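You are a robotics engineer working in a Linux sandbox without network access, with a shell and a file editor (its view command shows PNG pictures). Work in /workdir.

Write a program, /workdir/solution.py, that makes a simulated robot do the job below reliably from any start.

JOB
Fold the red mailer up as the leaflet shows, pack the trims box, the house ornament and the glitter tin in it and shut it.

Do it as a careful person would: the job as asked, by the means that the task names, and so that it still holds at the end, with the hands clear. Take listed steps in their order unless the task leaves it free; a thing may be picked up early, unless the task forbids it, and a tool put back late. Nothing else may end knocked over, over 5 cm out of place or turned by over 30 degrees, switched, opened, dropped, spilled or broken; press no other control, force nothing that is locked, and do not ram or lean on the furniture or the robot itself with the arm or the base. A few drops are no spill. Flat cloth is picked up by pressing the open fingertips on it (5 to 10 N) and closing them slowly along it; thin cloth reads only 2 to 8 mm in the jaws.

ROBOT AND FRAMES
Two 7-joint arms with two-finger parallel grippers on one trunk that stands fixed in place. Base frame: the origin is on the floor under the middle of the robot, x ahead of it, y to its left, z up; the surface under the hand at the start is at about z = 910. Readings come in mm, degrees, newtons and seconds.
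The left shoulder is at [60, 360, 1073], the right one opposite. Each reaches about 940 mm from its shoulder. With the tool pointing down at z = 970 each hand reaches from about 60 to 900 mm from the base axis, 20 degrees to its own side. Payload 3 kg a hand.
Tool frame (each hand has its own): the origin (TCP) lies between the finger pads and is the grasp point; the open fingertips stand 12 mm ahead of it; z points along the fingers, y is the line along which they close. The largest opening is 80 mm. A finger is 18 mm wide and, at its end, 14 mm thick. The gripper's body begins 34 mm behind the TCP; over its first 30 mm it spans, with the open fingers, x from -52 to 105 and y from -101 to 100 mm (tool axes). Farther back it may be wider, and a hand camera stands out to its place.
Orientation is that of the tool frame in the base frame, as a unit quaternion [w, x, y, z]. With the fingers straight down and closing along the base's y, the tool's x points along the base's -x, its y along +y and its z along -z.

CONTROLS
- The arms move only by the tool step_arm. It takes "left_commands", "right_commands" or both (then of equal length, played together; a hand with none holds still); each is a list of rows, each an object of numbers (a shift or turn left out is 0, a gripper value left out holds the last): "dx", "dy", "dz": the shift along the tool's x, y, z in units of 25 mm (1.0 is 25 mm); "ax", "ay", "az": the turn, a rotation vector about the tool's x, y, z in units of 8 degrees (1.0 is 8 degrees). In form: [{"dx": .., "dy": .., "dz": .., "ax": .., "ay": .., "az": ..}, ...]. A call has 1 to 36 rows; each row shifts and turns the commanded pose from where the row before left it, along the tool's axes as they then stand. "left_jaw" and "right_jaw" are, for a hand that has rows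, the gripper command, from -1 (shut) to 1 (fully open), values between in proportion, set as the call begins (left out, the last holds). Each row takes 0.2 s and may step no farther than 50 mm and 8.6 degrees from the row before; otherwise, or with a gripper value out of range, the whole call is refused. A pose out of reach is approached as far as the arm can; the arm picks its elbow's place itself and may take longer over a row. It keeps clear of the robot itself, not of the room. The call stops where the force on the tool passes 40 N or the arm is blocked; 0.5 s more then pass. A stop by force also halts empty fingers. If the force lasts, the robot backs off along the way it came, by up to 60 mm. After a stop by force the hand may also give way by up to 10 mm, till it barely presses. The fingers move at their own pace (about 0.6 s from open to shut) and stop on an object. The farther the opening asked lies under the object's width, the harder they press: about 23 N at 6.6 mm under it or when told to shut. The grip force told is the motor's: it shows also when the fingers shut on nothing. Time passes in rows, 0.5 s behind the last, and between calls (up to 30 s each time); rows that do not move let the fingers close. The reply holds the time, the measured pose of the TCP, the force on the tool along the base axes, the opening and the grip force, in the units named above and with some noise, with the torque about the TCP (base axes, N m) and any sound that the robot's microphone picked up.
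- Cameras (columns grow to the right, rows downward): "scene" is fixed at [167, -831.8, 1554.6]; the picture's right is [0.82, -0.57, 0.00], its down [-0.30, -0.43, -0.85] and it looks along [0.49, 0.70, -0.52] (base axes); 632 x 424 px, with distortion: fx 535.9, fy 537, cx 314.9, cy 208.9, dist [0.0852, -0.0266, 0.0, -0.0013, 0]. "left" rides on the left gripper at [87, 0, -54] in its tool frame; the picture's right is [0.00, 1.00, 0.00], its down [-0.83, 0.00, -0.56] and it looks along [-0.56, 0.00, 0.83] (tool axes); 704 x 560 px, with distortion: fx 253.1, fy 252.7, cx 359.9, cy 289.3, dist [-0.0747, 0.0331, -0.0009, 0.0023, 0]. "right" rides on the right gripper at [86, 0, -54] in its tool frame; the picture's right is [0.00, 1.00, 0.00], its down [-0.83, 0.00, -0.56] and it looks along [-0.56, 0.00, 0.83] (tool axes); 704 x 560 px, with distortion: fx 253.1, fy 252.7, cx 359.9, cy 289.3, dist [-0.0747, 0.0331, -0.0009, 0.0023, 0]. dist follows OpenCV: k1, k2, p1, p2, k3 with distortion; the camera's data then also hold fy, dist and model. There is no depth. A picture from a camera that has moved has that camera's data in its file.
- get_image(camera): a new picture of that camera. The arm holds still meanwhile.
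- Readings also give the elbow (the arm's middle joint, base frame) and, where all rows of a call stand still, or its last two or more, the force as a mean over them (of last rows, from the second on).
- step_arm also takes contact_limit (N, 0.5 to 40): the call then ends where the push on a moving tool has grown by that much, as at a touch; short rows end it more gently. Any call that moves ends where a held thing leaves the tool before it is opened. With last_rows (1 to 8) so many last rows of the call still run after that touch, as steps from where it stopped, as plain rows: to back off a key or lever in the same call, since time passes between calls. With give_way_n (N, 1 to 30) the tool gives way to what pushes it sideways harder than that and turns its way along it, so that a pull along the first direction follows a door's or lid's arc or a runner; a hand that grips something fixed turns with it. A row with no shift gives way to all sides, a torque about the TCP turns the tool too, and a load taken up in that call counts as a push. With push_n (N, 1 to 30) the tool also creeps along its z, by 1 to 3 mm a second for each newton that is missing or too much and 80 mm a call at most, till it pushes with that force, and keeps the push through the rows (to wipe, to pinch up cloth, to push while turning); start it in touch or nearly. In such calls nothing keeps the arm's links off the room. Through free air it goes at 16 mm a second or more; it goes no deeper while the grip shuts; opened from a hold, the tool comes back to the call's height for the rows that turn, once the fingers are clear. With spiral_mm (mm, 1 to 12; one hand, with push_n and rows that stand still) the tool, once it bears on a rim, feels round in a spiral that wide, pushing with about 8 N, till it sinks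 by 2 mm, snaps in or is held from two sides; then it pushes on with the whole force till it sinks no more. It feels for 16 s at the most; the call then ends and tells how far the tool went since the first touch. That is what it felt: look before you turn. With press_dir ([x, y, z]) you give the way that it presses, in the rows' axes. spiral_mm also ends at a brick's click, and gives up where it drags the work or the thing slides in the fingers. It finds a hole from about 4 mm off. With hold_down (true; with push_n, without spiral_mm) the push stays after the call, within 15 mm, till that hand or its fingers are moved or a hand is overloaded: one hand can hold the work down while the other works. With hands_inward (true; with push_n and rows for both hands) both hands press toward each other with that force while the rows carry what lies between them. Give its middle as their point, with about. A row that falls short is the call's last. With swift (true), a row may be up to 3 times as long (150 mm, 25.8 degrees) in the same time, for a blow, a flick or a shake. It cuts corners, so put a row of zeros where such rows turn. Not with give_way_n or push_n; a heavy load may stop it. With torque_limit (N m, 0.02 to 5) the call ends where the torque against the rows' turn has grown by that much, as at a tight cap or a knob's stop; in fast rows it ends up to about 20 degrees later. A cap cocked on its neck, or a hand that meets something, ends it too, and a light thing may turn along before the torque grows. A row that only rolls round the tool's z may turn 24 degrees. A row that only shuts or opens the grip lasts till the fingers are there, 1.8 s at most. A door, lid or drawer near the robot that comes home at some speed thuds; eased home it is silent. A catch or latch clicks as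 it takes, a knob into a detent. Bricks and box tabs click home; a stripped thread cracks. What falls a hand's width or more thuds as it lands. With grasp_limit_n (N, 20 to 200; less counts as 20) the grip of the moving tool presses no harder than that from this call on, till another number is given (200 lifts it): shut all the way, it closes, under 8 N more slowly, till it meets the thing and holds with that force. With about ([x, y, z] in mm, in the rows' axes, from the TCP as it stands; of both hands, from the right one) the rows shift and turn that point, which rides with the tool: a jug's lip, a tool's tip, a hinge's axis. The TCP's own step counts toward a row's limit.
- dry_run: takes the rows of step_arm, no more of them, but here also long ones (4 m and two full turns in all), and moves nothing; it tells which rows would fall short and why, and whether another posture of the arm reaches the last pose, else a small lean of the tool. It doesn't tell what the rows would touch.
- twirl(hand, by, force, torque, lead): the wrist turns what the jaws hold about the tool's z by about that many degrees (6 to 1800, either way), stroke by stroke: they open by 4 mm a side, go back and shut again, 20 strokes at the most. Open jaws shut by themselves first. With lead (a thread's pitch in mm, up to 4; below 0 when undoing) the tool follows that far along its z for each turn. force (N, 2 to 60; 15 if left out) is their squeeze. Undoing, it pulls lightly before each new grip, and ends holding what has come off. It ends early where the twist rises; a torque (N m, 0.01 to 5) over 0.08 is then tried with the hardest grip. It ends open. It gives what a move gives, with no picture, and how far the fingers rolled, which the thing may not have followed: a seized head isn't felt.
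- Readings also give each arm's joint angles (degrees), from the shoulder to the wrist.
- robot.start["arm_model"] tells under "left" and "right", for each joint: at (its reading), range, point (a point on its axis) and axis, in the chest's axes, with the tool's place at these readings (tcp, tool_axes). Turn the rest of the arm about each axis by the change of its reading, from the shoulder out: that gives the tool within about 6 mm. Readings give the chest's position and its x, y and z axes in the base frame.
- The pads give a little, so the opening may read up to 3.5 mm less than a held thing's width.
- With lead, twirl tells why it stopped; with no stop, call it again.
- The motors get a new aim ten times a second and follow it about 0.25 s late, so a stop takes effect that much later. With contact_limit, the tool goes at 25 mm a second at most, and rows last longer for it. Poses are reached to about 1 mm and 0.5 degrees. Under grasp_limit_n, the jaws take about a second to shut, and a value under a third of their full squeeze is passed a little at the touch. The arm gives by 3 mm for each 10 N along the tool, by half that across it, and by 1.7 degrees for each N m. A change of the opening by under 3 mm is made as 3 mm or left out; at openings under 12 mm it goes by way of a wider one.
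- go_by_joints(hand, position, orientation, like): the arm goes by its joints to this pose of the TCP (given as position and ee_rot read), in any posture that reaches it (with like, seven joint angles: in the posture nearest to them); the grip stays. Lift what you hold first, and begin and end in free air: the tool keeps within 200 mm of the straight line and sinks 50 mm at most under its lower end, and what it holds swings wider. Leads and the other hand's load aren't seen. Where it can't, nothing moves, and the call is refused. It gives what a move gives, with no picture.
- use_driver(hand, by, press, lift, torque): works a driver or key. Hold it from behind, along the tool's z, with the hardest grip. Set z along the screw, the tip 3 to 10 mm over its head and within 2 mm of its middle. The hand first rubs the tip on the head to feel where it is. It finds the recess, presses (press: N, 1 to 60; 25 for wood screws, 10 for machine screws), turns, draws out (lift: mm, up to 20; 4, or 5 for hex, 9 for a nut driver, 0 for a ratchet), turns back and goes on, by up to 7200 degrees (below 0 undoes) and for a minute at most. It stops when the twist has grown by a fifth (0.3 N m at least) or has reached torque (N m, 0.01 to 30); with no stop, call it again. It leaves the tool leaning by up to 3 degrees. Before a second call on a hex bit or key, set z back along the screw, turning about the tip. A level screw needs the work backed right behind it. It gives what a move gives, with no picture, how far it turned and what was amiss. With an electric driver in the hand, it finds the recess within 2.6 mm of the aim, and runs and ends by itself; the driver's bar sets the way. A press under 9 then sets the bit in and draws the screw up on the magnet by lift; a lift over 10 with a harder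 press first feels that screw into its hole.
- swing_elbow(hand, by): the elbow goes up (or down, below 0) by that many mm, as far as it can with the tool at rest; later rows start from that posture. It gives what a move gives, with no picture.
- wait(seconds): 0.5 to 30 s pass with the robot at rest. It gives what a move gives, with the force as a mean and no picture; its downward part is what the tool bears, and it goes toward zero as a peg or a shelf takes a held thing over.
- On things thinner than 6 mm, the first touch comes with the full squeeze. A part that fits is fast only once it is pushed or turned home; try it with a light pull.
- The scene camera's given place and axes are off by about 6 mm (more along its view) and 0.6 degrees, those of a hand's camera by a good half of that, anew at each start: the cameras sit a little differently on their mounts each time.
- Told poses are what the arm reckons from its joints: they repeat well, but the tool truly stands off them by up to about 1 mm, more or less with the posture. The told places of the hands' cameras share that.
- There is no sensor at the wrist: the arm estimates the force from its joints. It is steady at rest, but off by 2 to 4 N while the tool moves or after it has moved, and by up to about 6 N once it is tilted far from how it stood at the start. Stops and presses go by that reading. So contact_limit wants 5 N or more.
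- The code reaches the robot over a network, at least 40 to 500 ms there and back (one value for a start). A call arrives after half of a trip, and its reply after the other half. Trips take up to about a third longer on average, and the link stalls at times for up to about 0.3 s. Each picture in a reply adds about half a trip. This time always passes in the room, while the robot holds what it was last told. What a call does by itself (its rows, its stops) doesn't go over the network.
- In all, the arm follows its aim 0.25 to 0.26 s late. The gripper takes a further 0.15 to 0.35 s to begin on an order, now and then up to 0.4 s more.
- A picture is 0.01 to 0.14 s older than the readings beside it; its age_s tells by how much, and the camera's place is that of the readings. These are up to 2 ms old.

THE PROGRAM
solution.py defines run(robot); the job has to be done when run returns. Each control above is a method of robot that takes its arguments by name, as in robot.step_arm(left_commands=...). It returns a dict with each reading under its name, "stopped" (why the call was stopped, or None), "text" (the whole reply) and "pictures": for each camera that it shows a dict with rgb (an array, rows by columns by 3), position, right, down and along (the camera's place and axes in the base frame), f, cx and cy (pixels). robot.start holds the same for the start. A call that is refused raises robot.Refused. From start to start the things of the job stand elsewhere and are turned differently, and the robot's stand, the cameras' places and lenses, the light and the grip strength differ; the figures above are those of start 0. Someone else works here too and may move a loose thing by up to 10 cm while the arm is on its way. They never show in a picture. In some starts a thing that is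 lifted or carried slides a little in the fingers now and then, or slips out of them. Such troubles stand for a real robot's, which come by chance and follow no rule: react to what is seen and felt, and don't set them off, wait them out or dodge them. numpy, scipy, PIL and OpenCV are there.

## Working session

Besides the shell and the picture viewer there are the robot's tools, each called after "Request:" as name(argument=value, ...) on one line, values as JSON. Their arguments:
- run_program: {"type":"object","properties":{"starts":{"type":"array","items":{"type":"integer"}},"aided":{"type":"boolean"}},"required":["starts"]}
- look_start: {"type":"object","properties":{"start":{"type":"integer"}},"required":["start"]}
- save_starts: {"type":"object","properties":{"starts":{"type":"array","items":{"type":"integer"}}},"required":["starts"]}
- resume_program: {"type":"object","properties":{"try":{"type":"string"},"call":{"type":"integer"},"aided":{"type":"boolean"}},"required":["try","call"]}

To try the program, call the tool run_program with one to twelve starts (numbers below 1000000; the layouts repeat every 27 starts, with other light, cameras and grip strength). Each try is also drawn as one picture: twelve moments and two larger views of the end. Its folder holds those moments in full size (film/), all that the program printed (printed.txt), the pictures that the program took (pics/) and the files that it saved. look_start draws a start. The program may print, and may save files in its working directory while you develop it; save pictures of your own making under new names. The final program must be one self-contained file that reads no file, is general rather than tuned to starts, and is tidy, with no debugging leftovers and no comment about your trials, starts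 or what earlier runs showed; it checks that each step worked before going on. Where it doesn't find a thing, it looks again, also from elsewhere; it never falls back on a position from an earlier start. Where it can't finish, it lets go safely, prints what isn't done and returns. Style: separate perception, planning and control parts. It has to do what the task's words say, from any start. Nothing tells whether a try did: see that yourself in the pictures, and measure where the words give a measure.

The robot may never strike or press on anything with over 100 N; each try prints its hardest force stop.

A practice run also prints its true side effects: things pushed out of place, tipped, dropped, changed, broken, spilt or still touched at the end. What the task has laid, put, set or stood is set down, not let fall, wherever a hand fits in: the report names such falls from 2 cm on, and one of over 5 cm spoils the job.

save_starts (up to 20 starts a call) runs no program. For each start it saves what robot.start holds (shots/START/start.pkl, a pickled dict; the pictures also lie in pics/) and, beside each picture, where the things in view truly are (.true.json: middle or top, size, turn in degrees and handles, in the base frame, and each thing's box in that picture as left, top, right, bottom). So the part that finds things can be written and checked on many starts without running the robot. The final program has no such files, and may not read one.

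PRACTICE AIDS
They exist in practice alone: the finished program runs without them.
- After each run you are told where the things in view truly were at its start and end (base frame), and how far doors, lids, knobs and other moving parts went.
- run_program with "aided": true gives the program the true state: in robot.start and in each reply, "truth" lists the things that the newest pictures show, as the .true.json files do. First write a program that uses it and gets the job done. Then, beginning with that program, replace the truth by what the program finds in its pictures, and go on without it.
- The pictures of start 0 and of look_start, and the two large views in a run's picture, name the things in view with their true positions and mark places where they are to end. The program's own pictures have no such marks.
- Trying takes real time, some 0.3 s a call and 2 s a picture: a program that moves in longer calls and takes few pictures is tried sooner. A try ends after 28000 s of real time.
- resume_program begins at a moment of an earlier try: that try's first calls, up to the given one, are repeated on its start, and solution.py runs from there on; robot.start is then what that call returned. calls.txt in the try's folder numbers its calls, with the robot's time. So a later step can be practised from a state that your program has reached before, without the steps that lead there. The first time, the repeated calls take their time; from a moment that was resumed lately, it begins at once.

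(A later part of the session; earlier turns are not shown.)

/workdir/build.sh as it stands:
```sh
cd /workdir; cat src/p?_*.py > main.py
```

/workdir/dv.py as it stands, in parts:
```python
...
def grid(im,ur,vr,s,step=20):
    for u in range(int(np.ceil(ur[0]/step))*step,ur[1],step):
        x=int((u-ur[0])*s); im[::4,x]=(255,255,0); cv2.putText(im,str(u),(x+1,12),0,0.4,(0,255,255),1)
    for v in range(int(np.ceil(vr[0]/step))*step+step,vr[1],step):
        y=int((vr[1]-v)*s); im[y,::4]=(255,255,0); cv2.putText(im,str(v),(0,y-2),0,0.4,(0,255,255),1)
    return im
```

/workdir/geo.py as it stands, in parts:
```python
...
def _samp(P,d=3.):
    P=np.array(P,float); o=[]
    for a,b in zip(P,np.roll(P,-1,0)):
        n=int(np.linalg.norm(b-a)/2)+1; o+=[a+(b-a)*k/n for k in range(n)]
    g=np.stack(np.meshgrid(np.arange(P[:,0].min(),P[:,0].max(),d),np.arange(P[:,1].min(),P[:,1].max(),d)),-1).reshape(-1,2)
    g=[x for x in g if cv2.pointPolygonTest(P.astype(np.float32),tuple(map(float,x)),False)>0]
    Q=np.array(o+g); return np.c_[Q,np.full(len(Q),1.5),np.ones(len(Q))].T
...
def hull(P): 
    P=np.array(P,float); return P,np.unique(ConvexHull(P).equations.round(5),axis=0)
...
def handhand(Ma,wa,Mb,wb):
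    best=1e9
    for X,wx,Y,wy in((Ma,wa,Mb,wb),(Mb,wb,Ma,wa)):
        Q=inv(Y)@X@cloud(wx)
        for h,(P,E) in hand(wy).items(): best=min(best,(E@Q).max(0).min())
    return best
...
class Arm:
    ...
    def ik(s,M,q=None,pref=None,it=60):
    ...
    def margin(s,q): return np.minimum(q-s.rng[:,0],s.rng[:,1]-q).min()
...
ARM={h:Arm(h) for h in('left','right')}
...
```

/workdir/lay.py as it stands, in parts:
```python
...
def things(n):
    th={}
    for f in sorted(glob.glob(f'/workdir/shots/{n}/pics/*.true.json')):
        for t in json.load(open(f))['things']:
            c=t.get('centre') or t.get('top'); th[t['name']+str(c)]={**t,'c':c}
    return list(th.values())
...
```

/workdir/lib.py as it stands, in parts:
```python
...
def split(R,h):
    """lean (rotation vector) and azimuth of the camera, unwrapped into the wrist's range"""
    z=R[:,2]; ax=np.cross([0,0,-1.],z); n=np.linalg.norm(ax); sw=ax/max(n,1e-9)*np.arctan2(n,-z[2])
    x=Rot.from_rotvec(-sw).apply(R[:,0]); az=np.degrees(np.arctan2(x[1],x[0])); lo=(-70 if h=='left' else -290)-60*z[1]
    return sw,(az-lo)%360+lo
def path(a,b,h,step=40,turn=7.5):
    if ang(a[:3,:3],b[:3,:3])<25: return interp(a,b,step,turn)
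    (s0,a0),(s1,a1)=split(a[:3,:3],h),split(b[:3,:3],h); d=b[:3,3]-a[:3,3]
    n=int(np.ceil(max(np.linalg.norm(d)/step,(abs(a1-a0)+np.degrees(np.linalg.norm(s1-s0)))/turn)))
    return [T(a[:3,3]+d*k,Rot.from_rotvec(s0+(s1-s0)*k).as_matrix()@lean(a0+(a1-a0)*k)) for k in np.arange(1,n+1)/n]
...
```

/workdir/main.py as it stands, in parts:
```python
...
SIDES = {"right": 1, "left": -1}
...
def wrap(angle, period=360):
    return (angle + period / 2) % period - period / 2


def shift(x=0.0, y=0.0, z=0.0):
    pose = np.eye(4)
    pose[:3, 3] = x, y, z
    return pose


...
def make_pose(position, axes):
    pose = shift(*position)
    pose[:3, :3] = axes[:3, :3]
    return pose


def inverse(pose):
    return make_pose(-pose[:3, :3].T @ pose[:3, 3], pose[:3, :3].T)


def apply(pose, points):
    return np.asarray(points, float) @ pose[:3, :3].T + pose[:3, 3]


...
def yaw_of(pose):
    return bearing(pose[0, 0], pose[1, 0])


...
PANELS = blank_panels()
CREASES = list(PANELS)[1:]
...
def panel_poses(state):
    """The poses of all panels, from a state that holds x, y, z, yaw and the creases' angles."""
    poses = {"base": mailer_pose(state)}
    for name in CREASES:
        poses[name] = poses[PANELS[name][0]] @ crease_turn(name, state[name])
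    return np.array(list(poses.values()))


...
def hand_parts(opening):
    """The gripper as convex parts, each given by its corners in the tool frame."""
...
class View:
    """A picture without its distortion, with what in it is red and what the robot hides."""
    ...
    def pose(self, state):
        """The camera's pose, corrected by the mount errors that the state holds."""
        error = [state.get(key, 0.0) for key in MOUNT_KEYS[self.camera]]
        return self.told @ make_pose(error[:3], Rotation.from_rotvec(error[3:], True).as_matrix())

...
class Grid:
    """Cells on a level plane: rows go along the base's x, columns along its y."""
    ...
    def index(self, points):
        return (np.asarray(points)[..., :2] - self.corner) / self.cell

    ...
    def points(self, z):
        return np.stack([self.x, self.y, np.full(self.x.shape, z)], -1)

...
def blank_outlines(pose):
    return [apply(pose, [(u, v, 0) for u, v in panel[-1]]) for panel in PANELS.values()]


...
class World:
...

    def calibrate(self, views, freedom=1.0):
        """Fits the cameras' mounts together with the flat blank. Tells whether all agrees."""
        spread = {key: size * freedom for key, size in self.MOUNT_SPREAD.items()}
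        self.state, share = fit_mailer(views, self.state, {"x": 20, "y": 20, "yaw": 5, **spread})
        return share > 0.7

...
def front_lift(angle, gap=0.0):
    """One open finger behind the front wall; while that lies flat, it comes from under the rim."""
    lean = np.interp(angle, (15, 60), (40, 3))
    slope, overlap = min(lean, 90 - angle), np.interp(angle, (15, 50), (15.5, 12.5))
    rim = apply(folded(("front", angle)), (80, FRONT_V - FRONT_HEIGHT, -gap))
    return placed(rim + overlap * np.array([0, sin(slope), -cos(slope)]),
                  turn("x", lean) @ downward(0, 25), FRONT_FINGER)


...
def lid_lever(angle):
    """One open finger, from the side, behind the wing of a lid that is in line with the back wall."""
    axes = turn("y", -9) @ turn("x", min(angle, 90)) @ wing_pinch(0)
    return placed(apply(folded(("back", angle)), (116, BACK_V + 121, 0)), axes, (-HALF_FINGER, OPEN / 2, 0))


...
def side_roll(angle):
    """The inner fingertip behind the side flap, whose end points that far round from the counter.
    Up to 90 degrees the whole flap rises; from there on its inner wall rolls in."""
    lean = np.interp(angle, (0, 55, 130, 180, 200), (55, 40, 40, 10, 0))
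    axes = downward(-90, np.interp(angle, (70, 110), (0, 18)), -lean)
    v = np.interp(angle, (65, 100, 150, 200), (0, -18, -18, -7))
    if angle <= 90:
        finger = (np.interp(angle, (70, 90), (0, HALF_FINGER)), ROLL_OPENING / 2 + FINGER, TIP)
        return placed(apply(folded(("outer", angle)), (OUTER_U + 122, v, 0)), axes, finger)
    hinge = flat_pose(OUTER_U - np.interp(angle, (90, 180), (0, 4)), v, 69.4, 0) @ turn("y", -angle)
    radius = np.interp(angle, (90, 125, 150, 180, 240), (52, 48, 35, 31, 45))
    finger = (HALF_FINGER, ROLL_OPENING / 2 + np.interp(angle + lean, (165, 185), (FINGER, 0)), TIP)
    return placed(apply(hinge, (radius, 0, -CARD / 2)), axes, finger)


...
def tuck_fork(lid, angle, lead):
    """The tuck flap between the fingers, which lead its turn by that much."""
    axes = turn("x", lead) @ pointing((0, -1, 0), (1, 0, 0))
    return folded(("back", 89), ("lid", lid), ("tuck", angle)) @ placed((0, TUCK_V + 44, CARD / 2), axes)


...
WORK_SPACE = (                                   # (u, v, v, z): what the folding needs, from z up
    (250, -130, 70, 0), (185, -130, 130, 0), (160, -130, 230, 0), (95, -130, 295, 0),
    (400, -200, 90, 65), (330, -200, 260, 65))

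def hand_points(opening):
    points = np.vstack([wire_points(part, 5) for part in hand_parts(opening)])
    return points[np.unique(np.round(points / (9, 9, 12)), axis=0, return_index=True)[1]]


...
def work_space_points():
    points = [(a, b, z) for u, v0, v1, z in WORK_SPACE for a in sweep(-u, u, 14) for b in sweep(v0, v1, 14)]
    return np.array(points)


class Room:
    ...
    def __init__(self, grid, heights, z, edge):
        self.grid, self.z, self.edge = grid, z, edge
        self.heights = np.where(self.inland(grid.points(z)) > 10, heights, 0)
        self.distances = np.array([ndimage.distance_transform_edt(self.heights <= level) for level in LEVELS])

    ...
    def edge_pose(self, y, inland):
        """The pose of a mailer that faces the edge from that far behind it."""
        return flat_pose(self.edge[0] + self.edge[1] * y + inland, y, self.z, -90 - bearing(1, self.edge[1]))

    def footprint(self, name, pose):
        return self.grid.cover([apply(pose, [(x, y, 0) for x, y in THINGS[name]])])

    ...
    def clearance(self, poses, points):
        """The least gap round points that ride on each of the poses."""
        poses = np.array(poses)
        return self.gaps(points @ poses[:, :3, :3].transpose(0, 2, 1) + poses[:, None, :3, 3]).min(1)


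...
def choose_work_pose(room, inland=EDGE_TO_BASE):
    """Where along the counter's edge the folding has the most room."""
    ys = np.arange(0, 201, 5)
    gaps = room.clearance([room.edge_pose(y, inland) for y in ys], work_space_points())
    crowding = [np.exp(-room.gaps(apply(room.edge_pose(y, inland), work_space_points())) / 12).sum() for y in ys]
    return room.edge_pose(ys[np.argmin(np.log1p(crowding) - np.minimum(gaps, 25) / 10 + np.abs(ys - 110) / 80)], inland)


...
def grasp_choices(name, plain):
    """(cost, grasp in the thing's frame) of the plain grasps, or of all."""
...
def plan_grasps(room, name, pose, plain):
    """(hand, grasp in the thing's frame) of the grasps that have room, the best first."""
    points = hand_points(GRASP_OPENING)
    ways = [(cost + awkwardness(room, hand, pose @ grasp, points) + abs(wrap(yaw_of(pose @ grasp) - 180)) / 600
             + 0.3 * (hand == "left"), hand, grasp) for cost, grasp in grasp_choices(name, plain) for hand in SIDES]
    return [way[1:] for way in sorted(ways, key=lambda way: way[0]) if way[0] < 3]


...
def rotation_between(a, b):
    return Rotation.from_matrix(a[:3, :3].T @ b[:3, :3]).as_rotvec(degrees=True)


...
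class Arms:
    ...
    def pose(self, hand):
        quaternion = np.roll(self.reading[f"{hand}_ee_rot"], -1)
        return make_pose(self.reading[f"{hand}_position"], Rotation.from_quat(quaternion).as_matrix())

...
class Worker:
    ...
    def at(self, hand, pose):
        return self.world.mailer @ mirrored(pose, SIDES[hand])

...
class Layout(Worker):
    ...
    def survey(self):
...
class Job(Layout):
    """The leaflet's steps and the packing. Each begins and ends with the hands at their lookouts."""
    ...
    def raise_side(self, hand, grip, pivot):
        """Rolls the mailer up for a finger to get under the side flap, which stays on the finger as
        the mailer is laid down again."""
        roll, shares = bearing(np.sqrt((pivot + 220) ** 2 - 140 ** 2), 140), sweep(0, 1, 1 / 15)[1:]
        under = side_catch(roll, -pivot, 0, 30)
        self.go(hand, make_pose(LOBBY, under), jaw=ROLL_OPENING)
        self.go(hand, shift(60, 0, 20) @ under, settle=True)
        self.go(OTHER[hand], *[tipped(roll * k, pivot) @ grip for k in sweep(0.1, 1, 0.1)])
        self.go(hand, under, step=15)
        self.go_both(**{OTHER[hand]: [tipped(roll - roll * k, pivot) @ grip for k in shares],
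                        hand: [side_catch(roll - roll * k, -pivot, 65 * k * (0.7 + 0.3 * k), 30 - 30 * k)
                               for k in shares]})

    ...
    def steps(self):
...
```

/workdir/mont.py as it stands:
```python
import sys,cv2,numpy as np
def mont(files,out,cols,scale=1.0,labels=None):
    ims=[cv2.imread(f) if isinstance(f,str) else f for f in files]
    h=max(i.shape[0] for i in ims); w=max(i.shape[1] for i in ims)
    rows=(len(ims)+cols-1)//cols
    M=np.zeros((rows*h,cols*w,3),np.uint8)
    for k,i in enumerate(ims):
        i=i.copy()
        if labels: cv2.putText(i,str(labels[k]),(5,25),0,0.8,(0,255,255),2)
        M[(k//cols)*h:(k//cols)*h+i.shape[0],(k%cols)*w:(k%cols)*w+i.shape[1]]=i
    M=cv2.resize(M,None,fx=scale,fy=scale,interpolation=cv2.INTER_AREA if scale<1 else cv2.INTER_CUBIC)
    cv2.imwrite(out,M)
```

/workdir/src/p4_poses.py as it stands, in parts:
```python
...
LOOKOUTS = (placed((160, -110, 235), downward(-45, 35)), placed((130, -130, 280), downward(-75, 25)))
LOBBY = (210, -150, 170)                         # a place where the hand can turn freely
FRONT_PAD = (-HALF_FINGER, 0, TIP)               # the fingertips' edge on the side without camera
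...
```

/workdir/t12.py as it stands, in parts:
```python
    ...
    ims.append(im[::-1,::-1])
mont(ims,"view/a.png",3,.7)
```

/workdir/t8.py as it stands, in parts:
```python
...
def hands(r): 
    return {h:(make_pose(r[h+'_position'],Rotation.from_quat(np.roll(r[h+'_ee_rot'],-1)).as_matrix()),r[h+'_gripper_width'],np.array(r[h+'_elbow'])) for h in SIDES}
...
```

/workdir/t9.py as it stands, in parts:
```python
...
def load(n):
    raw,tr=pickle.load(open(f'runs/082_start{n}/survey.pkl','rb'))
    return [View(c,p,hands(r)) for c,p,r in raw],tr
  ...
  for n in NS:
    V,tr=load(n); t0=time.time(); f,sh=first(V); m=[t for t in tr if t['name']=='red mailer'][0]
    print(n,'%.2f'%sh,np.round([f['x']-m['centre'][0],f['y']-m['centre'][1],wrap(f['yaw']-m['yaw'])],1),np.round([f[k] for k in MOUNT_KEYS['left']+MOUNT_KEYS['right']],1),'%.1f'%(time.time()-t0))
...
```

```bash
cd /workdir; cat > mock2.py <<'E'
"""python3 mock2.py starts... [upto=N]: kinematic run of main.Job on saved surveys"""
import sys,os,glob,pickle,time,traceback
import main; from main import *
from t8 import hands
from geo import ARM,hull,handhand,_samp
from functools import lru_cache
np.set_printoptions(precision=0,suppress=True,linewidth=200)
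SP=[_samp(p[-1],6.) for p in PANELS.values()]
@lru_cache(None)
def HH(w): return [hull(p)[1] for p in hand_parts(w)]
def gap(P,w,state):
    Q=inverse(P)@np.hstack([F@S for F,S in zip(panel_poses(state),SP)]); return min((E@Q).max(0).min() for E in HH(round(w)))-1.5
def where():
    f=[x for x in traceback.extract_stack() if x.filename.endswith('main.py') and x.name not in('move','go','go_both','<listcomp>','set_jaws','_in_reach','reaches')]
    return '>'.join(x.name for x in f[-3:])+':%d'%f[-1].lineno, [x.name for x in f]
class Mock:
    class Refused(Exception): pass
    def __init__(s,st):
        s.start=st; s.st=dict(st); s.q={h:np.array(st[h+'_joint angles'],float) for h in ARM}; s.P={h:v[0] for h,v in hands(st).items()}; s.n=0; s.t=0; s.env=[]; s.said=set()
    def play(s,k,h):
        P,q=s.P[h],s.q[h]; o=[]
        for r in k.get(h+'_commands',[]):
            P=P@make_pose(np.array([r['dx'],r['dy'],r['dz']])*25,Rotation.from_rotvec(np.array([r['ax'],r['ay'],r['az']])*8,True).as_matrix())
            q,ok=ARM[h].ik(P,q,it=12 if abs(r['dx'])+abs(r['dy'])+abs(r['dz'])<2 else 25); o.append((P,q,ok))
        return o
    def dry_run(s,**k):
        ok='reaches' not in where()[1] or all(x[2] for h in ARM for x in s.play(k,h)); return {'text':'every row is in reach' if ok else 'no'}
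    def say(s,*a):
        w=where()[0]
        if (w,a[0]) not in s.said: s.said.add((w,a[0])); print('   ',w,*a)
    def step_arm(s,**k):
        s.n+=1; st=s.st=dict(s.st); st.update(text='heard: click',stopped=None); names=where()[1]; tr={}; J=s.job
        for h in ARM:
            o=s.play(k,h); tr[h]=[x[0] for x in o] or [s.P[h]]*36
            if h+'_jaw' in k: w=(k[h+'_jaw']+1)*40; st[h+'_gripper_width']=50 if w==0 and 'pick_up' in names else max(2.8,w)
            if not o: continue
            n=len(o); m=min(ARM[h].margin(x[1]) for x in o); s.P[h],s.q[h],_=o[-1]; w=st[h+'_gripper_width']
            if not all(x[2] for x in o) or m<3: x=min(o,key=lambda x:(x[2],ARM[h].margin(x[1]))); s.say('BAD' if not x[2] else 'tight',h,x[1],x[0][:3,3])
            x=Rotation.from_matrix(s.P[h][:3,:3]).as_quat(); st[h+'_position']=s.P[h][:3,3]; st[h+'_ee_rot']=[x[3],*x[:3]]; st[h+'_force']=[0,0,28]
            if {'approach','retire','pick_up','carry','travel','pack'}&set(names) and 'slide' not in names:
                g=[gap(x[0],w,J.world.state) for x in o]
                if min(g)<8 and np.argmin(g) not in(0,n-1) or min(g)<0: s.say('near',h,round(min(g)),'row',np.argmin(g),'of',n)
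            if J.room and 'survey' not in names:
                c=J.room.clearance([x[0] for x in o],hand_points(w)).min()
                if c<12: s.say('room',h,round(c))
            if not{'survey','lay_out','pack'}&set(names): s.env+=[apply(inverse(J.world.mailer)@x[0],hand_points(w)) for x in o[::2]]
        s.t+=n*.2+.7
        for a,b in list(zip(tr['left'],tr['right']))[:n][::-2]:
            if np.linalg.norm(a[:3,3]-b[:3,3])<330 and (d:=handhand(a,80,b,80))<15: s.say('hands',round(d))
        return st
def job_for(n):
    f=sorted(glob.glob(f'runs/*_start{n}/survey.pkl'))[-1]; raw,tr=pickle.load(open(f,'rb')); V=[View(c,p,hands(r)) for c,p,r in raw]
    r=Mock({**raw[0][2],'pictures':{c:p for c,p,_ in raw[:3]}}); J=r.job=Job(r); J.arms.view=lambda c,p=None:V.pop(0) if V else None
    J.survey(); W=J.world; W.share=1; W.track=lambda v,m:W.state.update(m) or True; W.track_thing=lambda v,n:True; J.feel_load=lambda h,n,g:g
    return J,r
if __name__=='__main__':
    upto=int(os.environ.get('UPTO',99)); pose=lambda P:np.r_[P[:2,3],yaw_of(P)]
    for n in sys.argv[1:]:
        t0=time.time(); J,r=job_for(n); print('start',n,'blank',pose(J.world.mailer),'work',pose(J.work_pose))
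        for f in('park','slide'):
            def w(*a,f=f,g=getattr(J,f)):
                b=pose(J.world.things[a[0]]) if f=='park' else ''; g(*a); print('  ',f,*((a[0],b,pose(J.world.things[a[0]])) if f=='park' else (pose(J.world.mailer),)))
            setattr(J,f,w)
        for name,step in J.steps()[1:upto]:
            try: step()
            except Trouble as e: print('  TROUBLE',name,e); break
        print('  calls',r.n,'sim',round(r.t),'real',round(time.time()-t0),flush=True)
    if r.env:
        E=np.vstack(r.env); pickle.dump(E,open('/tmp/env.pkl','wb'))
E
python3 mock2.py 22 2>&1 | cut -c1-170
```

```text
start 22 blank [646. -15.   2.] work [549.  95. -90.]
    pick_up>stand_by>travel:1451 room left 0
   park trims box [ 728. -215.   94.] [ 716. -300.   90.]
    lay_out>look_at_blank>overlook:1410 room left 0
   slide [591. -31. -28.]
    lay_out>slide:1569 room right 11
    lay_out>slide:1571 room right 11
    lay_out>slide:1572 room right 11
    lay_out>slide:1573 room right 11
   slide [549.  95. -90.]
    raise_front_wall>approach:1340 room left 0
    raise_front_wall>approach:1342 room left 0
    raise_front_wall>approach:1342 BAD right [ 40.  14.  15. 152.  30. -33. -78.] [429.  18. 930.]
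    raise_front_wall:1605 tight right [ 43.  14.  11. 151.  28. -33. -76.] [436.  18. 930.]
    raise_front_wall:1606 hands 6
    raise_front_wall>crease:1390 hands 8
    raise_front_wall:1608 hands 15
    raise_front_wall>look>retire:1348 room left 0
    raise_back_wall>lift_by_wing>approach:1340 room left 0
    raise_back_wall>lift_by_wing>approach:1342 room left 0
    raise_back_wall:1625 room left 0
    raise_back_wall:1632 room left 0
    raise_back_wall>look>retire:1348 room left 0
    fold_ears>fold_back_ear>approach:1340 room left 0
    fold_ears>fold_back_ear>approach:1342 room left 0
    fold_ears>fold_back_ear:1676 room left 6
    fold_ears>fold_back_ear:1679 room left 0
    fold_ears>fold_back_ear:1684 hands 15
    fold_ears>fold_front_ear:1693 hands 13
    fold_ears>fold_front_ear:1694 hands 11
    fold_ears>fold_front_ear:1698 room left 4
    fold_ears>look>retire:1348 room left 0
    fold_ears>hold_front>approach:1340 room left 0
    fold_ears>hold_front>approach:1342 room left 6
    roll_first_side>hold_front>approach:1340 room left 0
    roll_first_side>raise_side:1742 room right 0
    roll_first_side>raise_side:1744 room right 0
    roll_first_side>let_go:1382 hands 12
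    roll_first_side>lock_side>let_go:1382 hands 5
    roll_first_side:1713 room left 4
    check_side>look>retire:1348 tight left [ 16. -55.  -7. 171. -18.  37.  23.] [ 399.  305. 1080.]
    check_side>look>retire:1348 room left 0
    roll_second_side>approach:1340 BAD left [ 13. -58.  -5. 174.   5.  25.  -3.] [ 404.  299. 1087.]
    roll_second_side>approach:1340 room left 0
    roll_second_side>approach:1342 BAD left [ 11. -47.  -2. 174.  13.  14.  -5.] [ 431.  304. 1065.]
    roll_second_side>approach:1342 room left 0
    roll_second_side:1725 room left 0
    roll_second_side:1726 room left 0
    roll_second_side>raise_side:1741 room left 0
    roll_second_side>raise_side:1742 room left 0
    roll_second_side>raise_side:1744 room left 0
    roll_second_side>raise_side:1745 room left 0
    roll_second_side:1729 room left 0
    pack>park>pick_up:1484 room left 0
    pack>park>pick_up:1484 hands 9
    pack>park:1532 hands 8
   park house ornament [ 531. -288.   -9.] [ 516. -220.   45.]
    pick_up>stand_by>travel:1451 hands -13
    pack>pick_up:1484 tight right [  10.    7.   -5.  115.   -3.   64. -208.] [ 615. -323. 1025.]
    pack>pick_up:1488 tight right [   0.    9.    4.  117.   -5.   60. -207.] [ 614. -324.  993.]
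    pack:1808 near right 0 row 7 of 8
    pack:1809 near right 0 row 0 of 4
    fold_wing>look>retire:1348 room left 0
    fold_wing>approach:1340 room left 0
    fold_wing>approach:1342 room left 0
    fold_wing:1822 room left 0
    fold_wing>hold_front>approach:1340 room left 0
    shut_lid>approach:1340 room left 0
    shut_lid>approach:1342 room left 0
    shut_lid>hold_down>press:1250 room left 4
    shut_lid>hold_down>press:1253 room left 4
    shut_lid>hold_down>press:1255 room left 4
    shut_lid>ease_off:1262 room left 4
    shut_lid:1849 room left 0
    shut_lid>look>retire:1348 room left 0
  calls 296 sim 752 real 25
```

```bash
cd /workdir; sed -i 's/^LOBBY = (210, -150, 170)/LOBBY = (240, -110, 185)/' src/p4_poses.py; bash build.sh; cat > t14.py <<'E'
from mock2 import *
from mont import mont
E=pickle.load(open('/tmp/env.pkl','rb')); E[:,0]=np.where(E[:,2]<999,E[:,0],0)
g=Grid((-520,520),(-340,360),10.); H=np.full(g.x.shape,400.); I=np.clip(np.rint(g.index(E)).astype(int),0,np.array(H.shape)-1); np.minimum.at(H,tuple(I.T),E[:,2]); H=ndimage.minimum_filter(H,2)
for j in range(H.shape[1]-3,3,-4): print('%4d'%g.y[0,j],' '.join('%3d'%h if h<260 else '  .' for h in [H[i-1:i+2,j-2:j+2].min() for i in range(4,102,3)]))
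print('    ',' '.join('%3d'%(g.x[i,0]/10) for i in range(4,102,3)))
ims=[]
for n in(22,0,15,8):
    J,r=job_for(n); R=J.room; im=cv2.applyColorMap(np.uint8(np.sqrt(np.minimum(R.heights,260)/260)*255),cv2.COLORMAP_JET)
    for P,c in((J.work_pose,(255,255,255)),(J.world.mailer,(0,0,255))):
        for o in blank_outlines(P): cv2.polylines(im,[np.int32(R.grid.index(o)[:,::-1])],True,c)
    for k,P in J.world.things.items(): im[R.footprint(k,P)]=(255,0,255)
    ims.append(im[::-1,::-1])
mont(ims,'view/a.png',2,1.5)
E
python3 t14.py
```

```text
 330   .   .   .   .   .   .   .   .   .   .   .   .   .   .   .   .   .   .   .   .   .   .   .   .   .   .   .   .   .   .   .   .   .
 290   .   .   .   .   .   .   .   .   .   .   . 195 195   .   .   .   .   .   .   .   .   .   .   .   .   .   .   .   .   .   .   .   .
 250   .   .   .   .   .   . 132 108  94  73  59  52  94   .   .   .   .   .   .   .   .   .   .   .   .   .   .   .   .   .   .   .   .
 210   .   .   .   . 174 123 102  78  52  49  45  44  72  69 240 240 240   .   .   .   .   .   .   .   .   .   .   .   .   .   .   .   .
 170   .   . 197 137 140 103  89  55  51  49  49  50  75  76 138 207 207  99  99 178 178 191 191 204 204   .   .   .   .   .   .   .   .
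 130   .   . 182 113 106 102  92  81  74  56  67  66  70  84 137 150 207  74  74  82  78 106  57  50  47 100 123 143 175   .   .   .   .
  90   . 181 160 113 107 107  94  71  66  57  29  29  43  49  49  49  92  78  45  37  43  30  28  40  47  67 123 143 175   .   .   .   .
  50 145 106  83  56  48  40  52  56  25  25  24  26   5   5  37   5   5  27  27  39  35  33  10   5  47  59  56  33  36  49  64  86 121
  10 145 106  83  56  48  40  52  49  33  19  18  18   5   5  20   5   4  27   4   4  20  33  52  37  36  45  41  33  36  49  64  86 121
 -30 145 106  83  56  48  40  52  51  40  19  18  15  16  37  23  23  18  22  18  18  34  34  10   5  38  45  56  33  36  49  64  86 121
 -70 156 143 138 105  83  83  85  64  64  26  26  15  16  37  21  21  34  11  11  22  33  31  17  27  47  68  82 102  77  88 122 153 245
-110 153 156 147 112 115 105  92  84  71  32  29  24  24  57  57  33  33  11 -20 -25  10  52  13  18  47 109 109 102 124 146 184   .   .
-150 163 157 157 135 123 106 106  87  79  76  72  71  55  55  55  35  35  39 -20 -25 -22  39  17  18 125 147 114 102 124 146 184   .   .
-190 176 170 170 164 147 142 137 124 108  80  76  74  56  56  56  43  43  56 -15 -24 -27  -4  36 125 137 177 169 179 158 182   .   .   .
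-230 231 231 220 222 156 145 142 132 128 132 136 177  59  59  61  50  48  57 -15 -21 -16  -4  31 110 121 161 183 193   .   .   .   .   .
-270   .   .   .   .   . 229 218 202 152 149 151 253 110 110  64  50  50  62   .  34  30  50  55 138 144 161 208   .   .   .   .   .   .
     -48 -45 -42 -39 -36 -33 -30 -27 -24 -21 -18 -15 -12  -9  -6  -3   0   3   6   9  12  15  18  21  24  27  30  33  36  39  42  45  48
```

View /workdir/view/a.png

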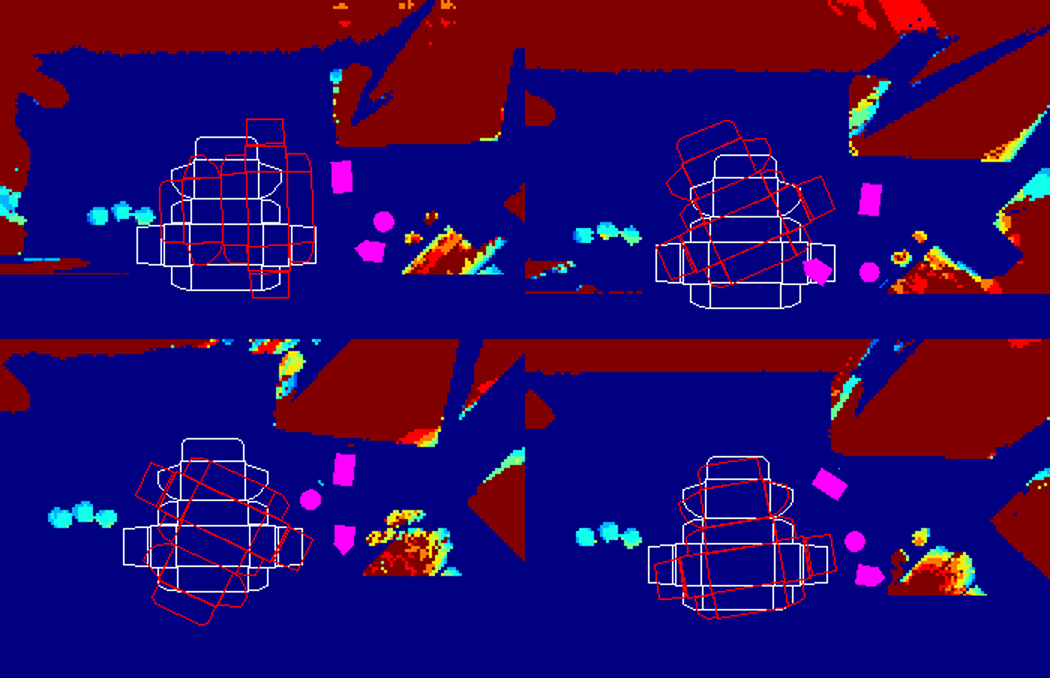

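```bash
cd /workdir; python3 - <<'E'
def sub(f,*pairs):
    s=open(f).read()
    for a,b in pairs:
        assert a in s,(f,a); s=s.replace(a,b)
    open(f,'w').write(s)
open('/workdir/ed.py','w').write('''def sub(f,*pairs):
    f='/workdir/src/'+f if not f.startswith('/') else f
    s=open(f).read()
    for a,b in pairs:
        assert s.count(a)>=1,(f,a); s=s.replace(a,b)
    open(f,'w').write(s)
''')
sub('src/p4_room.py',("""    (250, -130, 70, 0), (185, -130, 130, 0), (160, -130, 230, 0), (95, -130, 295, 0),
    (400, -200, 90, 65), (330, -200, 260, 65))""","""    (242, -58, 58, 0), (176, -78, 78, 0), (148, -124, 205, 0), (86, -124, 290, 0),
    (425, -30, 60, 65), (310, -200, 210, 65), (240, -200, 260, 65))"""),
("grid.points(z)) > 10","grid.points(z)) > 24"),
("""    ys = np.arange(0, 201, 5)
    gaps = room.clearance([room.edge_pose(y, inland) for y in ys], work_space_points())
    crowding = [np.exp(-room.gaps(apply(room.edge_pose(y, inland), work_space_points())) / 12).sum() for y in ys]
    return room.edge_pose(ys[np.argmin(np.log1p(crowding) - np.minimum(gaps, 25) / 10 + np.abs(ys - 110) / 80)], inland)
""","""    points = work_space_points()

    def cost(y):
        return np.log1p(np.exp(-room.gaps(apply(room.edge_pose(y, inland), points)) / 10).sum()) + abs(y - 70) / 100

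    return room.edge_pose(min(range(0, 201, 5), key=cost), inland)
"""),
("""+ 0.3 * (hand == "left"), hand, grasp) for cost, grasp in grasp_choices(name, plain) for hand in SIDES]""",
"""+ 0.3 * (hand == "left"), hand, grasp) for cost, grasp in grasp_choices(name, plain)
            for hand, side in SIDES.items() if side * (pose[1, 3] - 120) < 100]"""))
sub('src/p7_fold.py',("shift(60, 0, 20) @ under","shift(36, 0, 35) @ under"))
E
cat > src/p8_run.py <<'E'

    def attempt(self, name, step):
        """Does a step, and does it again after a trouble. Tells whether it got done."""
        for _ in range(self.TRIES):
            try:
                step()
                return True
            except Trouble as trouble:
                print(f"Trying to {name}: {trouble}.")
                return False
        return False

    TRIES = 1


def run(robot):
    job = Job(robot)
    steps = job.steps()
    for index, (name, step) in enumerate(steps):
        if not job.attempt(name, step):
            print("Not done:", "; ".join(name for name, _ in steps[index:]))
            return
    print("The mailer is folded, packed and shut.")
E
cat > dev.py <<'E'
"""dev wrapper: logs estimates against truth, saves the job at each step"""
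import sys,pickle,traceback,glob,time
sys.path.insert(0,'/workdir')
import main; from main import *
np.set_printoptions(precision=1,suppress=True,linewidth=200)
F=[]
def log(*a):
    if not F: F.append(open('log.txt','w'))
    print(*a,file=F[0],flush=True)
def where():
    f=[x for x in traceback.extract_stack() if x.filename.endswith('main.py') and x.name not in('move','go','go_both','<listcomp>','set_jaws','attempt')]
    return '>'.join(x.name for x in f[-2:])+':%d'%f[-1].lineno if f else ''
short=lambda n:''.join(w[0] for w in n.split())
class Proxy:
    def __init__(s,r,n=0): s.r=r; s.n=n; s.Refused=r.Refused; s.start=r.start; s.tr={}; s.raw=[(c,p,{k:v for k,v in r.start.items() if k!='pictures'}) for c,p in r.start.get('pictures',{}).items()]; s.last=r.start; s.all=[]; s.note(r.start)
    def note(s,x):
        for t in x.get('truth') or []: s.tr[t['name']]={**t,'n':s.n}; s.all.append(t)
    def dry_run(s,**k):
        x=s.r.dry_run(**k); s.n+=1
        if not x['text'].startswith('every row'): log('  #%d DRY'%s.n,where(),x['text'][:230].replace('\n',' '))
        return x
    def get_image(s,**k):
        x=s.r.get_image(**k); s.n+=1; s.note(x)
        if s.raw is not None: s.raw.append((k['camera'],x['pictures'][k['camera']],{a:b for a,b in s.last.items() if a!='pictures'}))
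        return x
    def step_arm(s,**k):
        x=s.last=s.r.step_arm(**k); s.n+=1; s.note(x); H=[h for h in SIDES if h+'_commands' in k]
        ang=' '.join(short(t['name'][11:])+'=%d'%t['now'] for t in x.get('truth') or [] if 'now' in t and 'mailer' in t['name'] and abs(t['now'])>1.5)
        heard=[l for l in x['text'].splitlines() if l.startswith('heard')]
        log('  .#%d t=%.0f'%(s.n,x['t']),where(),*['%s p%s F%s w%.1f'%(h[0],np.round(x[h+'_position']).astype(int),np.round(x[h+'_force']).astype(int),x[h+'_gripper_width']) for h in H],ang)
        if x['stopped'] or heard: log('  #%d'%s.n,where(),(x['stopped'] or '')[:110],*heard)
        return x
    def __getattr__(s,name):
        def f(**k): x=getattr(s.r,name)(**k); s.n+=1; s.note(x); return x
        return f
def start(robot,first=0,last=99,src=None,patch=None):
    job=Job(robot); n=0
    if src:
        d=pickle.load(open('/workdir/runs/%s/job%d.pkl'%(src,first),'rb')); n=d.pop('n'); job.__dict__.update(d); job.arms.reading=robot.start
    p=job.arms.robot=Proxy(robot,n); p.raw=None if src else p.raw; W=World
    def report(self,tag):
        st=self.state; m=p.tr.get('red mailer'); o=[]
        for name in CREASES:
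            t=p.tr.get('red mailer '+{'front':'front wall','back':'back wall','tuck':'tuck flap'}.get(name,name.replace('outer','outer wall').replace('inner','inner wall').replace('top','wall top').replace('wing','lid wing')))
            if t and p.n-t['n']<4 and (abs(t['now']-st[name])>2.5 or abs(t['now'])>15 and abs(t['now']-90)>1.5): o.append('%s=%d%+.0f'%(short(name),t['now'],st[name]-t['now']))
            elif not t and abs(st[name])>15: o.append('%s~%d'%(short(name),st[name]))
        log(' #%d'%p.n,tag,'%.2f'%getattr(self,'share',0),np.round([st['x'],st['y'],st['yaw']]).astype(int),'err',np.array([st['x']-m['centre'][0],st['y']-m['centre'][1],wrap(st['yaw']-m['yaw'])]) if m else '',*o)
    def hook(cls,name,after):
        g=getattr(cls,name)
        def f(self,*a,**k): r=g(self,*a,**k); after(self,r,*a); return r
        setattr(cls,name,f)
    def thing(self,r,views,name):
        t=p.tr.get(name); P=self.things[name]
        log(' #%d'%p.n,name,r,np.round([*P[:2,3],yaw_of(P)]).astype(int),'err',(np.r_[P[:3,3]+[0,0,9]-t['centre'],wrap(yaw_of(P)-t['yaw'],180)],t['tilt']) if t else '', apply(inverse(self.mailer),t['centre']) if t else '')
    hook(W,'track',lambda self,r,*a:report(self,where().split(':')[0])); hook(W,'calibrate',lambda self,r,*a:report(self,'calibrate')); hook(W,'track_thing',thing)
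    hook(Layout,'feel_load',lambda self,r,h,name,g:log(' #%d load'%p.n,name,(g@inverse(r))[:3,3],rotation_between(np.eye(4),g@inverse(r))))
    if patch: patch(job)
    for i,(name,step) in enumerate(job.steps()):
        if i<first: continue
        job.arms.robot=None; pickle.dump({**job.__dict__,'n':p.n},open('job%d.pkl'%i,'wb')); job.arms.robot=p
        if i>=last: break
        log('== %d %s call %d t=%.0f'%(i,name,p.n,job.arms.reading['t']))
        try: ok=job.attempt(name,step)
        except Exception: log(traceback.format_exc()); raise
        if i==0 and p.raw: pickle.dump((p.raw,p.all),open('survey.pkl','wb')); p.raw=None
        if not ok: log('== FAILED',name); return job
    log('== END call %d t=%.0f'%(p.n,job.arms.reading['t']))
    return job
E
cat > solution.py <<'E'
import sys; sys.path.insert(0,'/workdir')
import dev
def run(robot): dev.start(robot)
E
cat > last.sh <<'E'
# bash last.sh RUN [tail] [pattern]: the log without single moves
for d in /workdir/runs/$1*; do echo "-- $(basename $d) $(grep -a '^Trying' $d/printed.txt | cut -c1-150 | tr '\n' ' ')"; grep -v '^  \.#' $d/log.txt | grep -E "${3:-.}" | tail -n ${2:-200} | cut -c1-${W:-190}; done
E
bash build.sh; UPTO=2 python3 mock2.py 0 1 3 6 8 11 15 17 19 22 24 26 2>&1 | cut -c1-150 | grep -v calls
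```

```text
start 0 blank [593. 109. -67.] work [500. 145. -90.]
    lay_out>park>carry:1512 room right 8
   park house ornament [481. -78. -33.] [ 667. -340.  -45.]
   slide [500. 145. -90.]
start 1 blank [615.  40. -70.] work [598.  60. -90.]
   slide [598.  60. -90.]
start 3 blank [545.  33. -87.] work [550.  90. -90.]
   slide [550.  90. -90.]
start 6 blank [607.  74.  34.] work [549. 145. -90.]
   slide [575.  76. -13.]
   slide [548. 135. -81.]
   slide [549. 145. -90.]
start 8 blank [592. 111. -81.] work [600. 155. -90.]
   slide [600. 155. -90.]
start 11 blank [ 644.  202. -108.] work [550. 185. -90.]
   park glitter tin [479.  36.  12.] [ 657. -120.   45.]
   slide [570. 176. -92.]
   slide [550. 185. -90.]
start 15 blank [728. 102.  65.] work [649. 145. -90.]
    lay_out>park>carry:1512 room right 11
    lay_out>park:1535 room right 8
   park glitter tin [ 771. -133.    6.] [ 756. -180.   90.]
    lay_out>look_at_blank>overlook:1413 room right 6
    lay_out>slide:1577 room left 4
    lay_out>slide:1579 room left 6
   slide [705.  59.  20.]
  TROUBLE lay the blank out the blank can't be slid from where it lies
start 17 blank [666.  77. -53.] work [500.  80. -90.]
   park glitter tin [ 639. -142.   -1.] [ 667. -400.  -45.]
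   slide [500.  80. -90.]
start 19 blank [ 688.  215. -141.] work [550. 150. -90.]
   park glitter tin [ 600. -100.   -3.] [ 636. -140.   90.]
    lay_out>slide:1577 room left 8
    lay_out>slide:1579 room left 4
   slide [ 584.  125. -116.]
   slide [542. 125. -96.]
   slide [550. 150. -90.]
start 22 blank [646. -15.   2.] work [549.  65. -90.]
    pick_up>stand_by>travel:1454 room left 0
   park trims box [ 728. -215.   94.] [ 716. -320.   90.]
    lay_out>look_at_blank>overlook:1413 room left 0
   slide [609. -43. -25.]
   slide [575.   1. -55.]
   slide [549.  65. -90.]
start 24 blank [681. 166.  37.] work [600. 195. -90.]
   park glitter tin [672. -56.  49.] [ 707. -160.  135.]
   slide [649. 110.  -2.]
   slide [623. 128. -31.]
    lay_out>slide:1577 room left 8
    lay_out>slide:1579 room left 4
   slide [600. 184. -81.]
   slide [600. 195. -90.]
start 26 blank [ 615.  129. -149.] work [502.  75. -90.]
    pick_up>stand_by>travel:1454 room left 0
   park house ornament [ 497. -199.   75.] [ 689. -320.   90.]
    lay_out>look_at_blank>overlook:1413 room left 0
   slide [ 547.   82. -116.]
   slide [502.  75. -90.]
```

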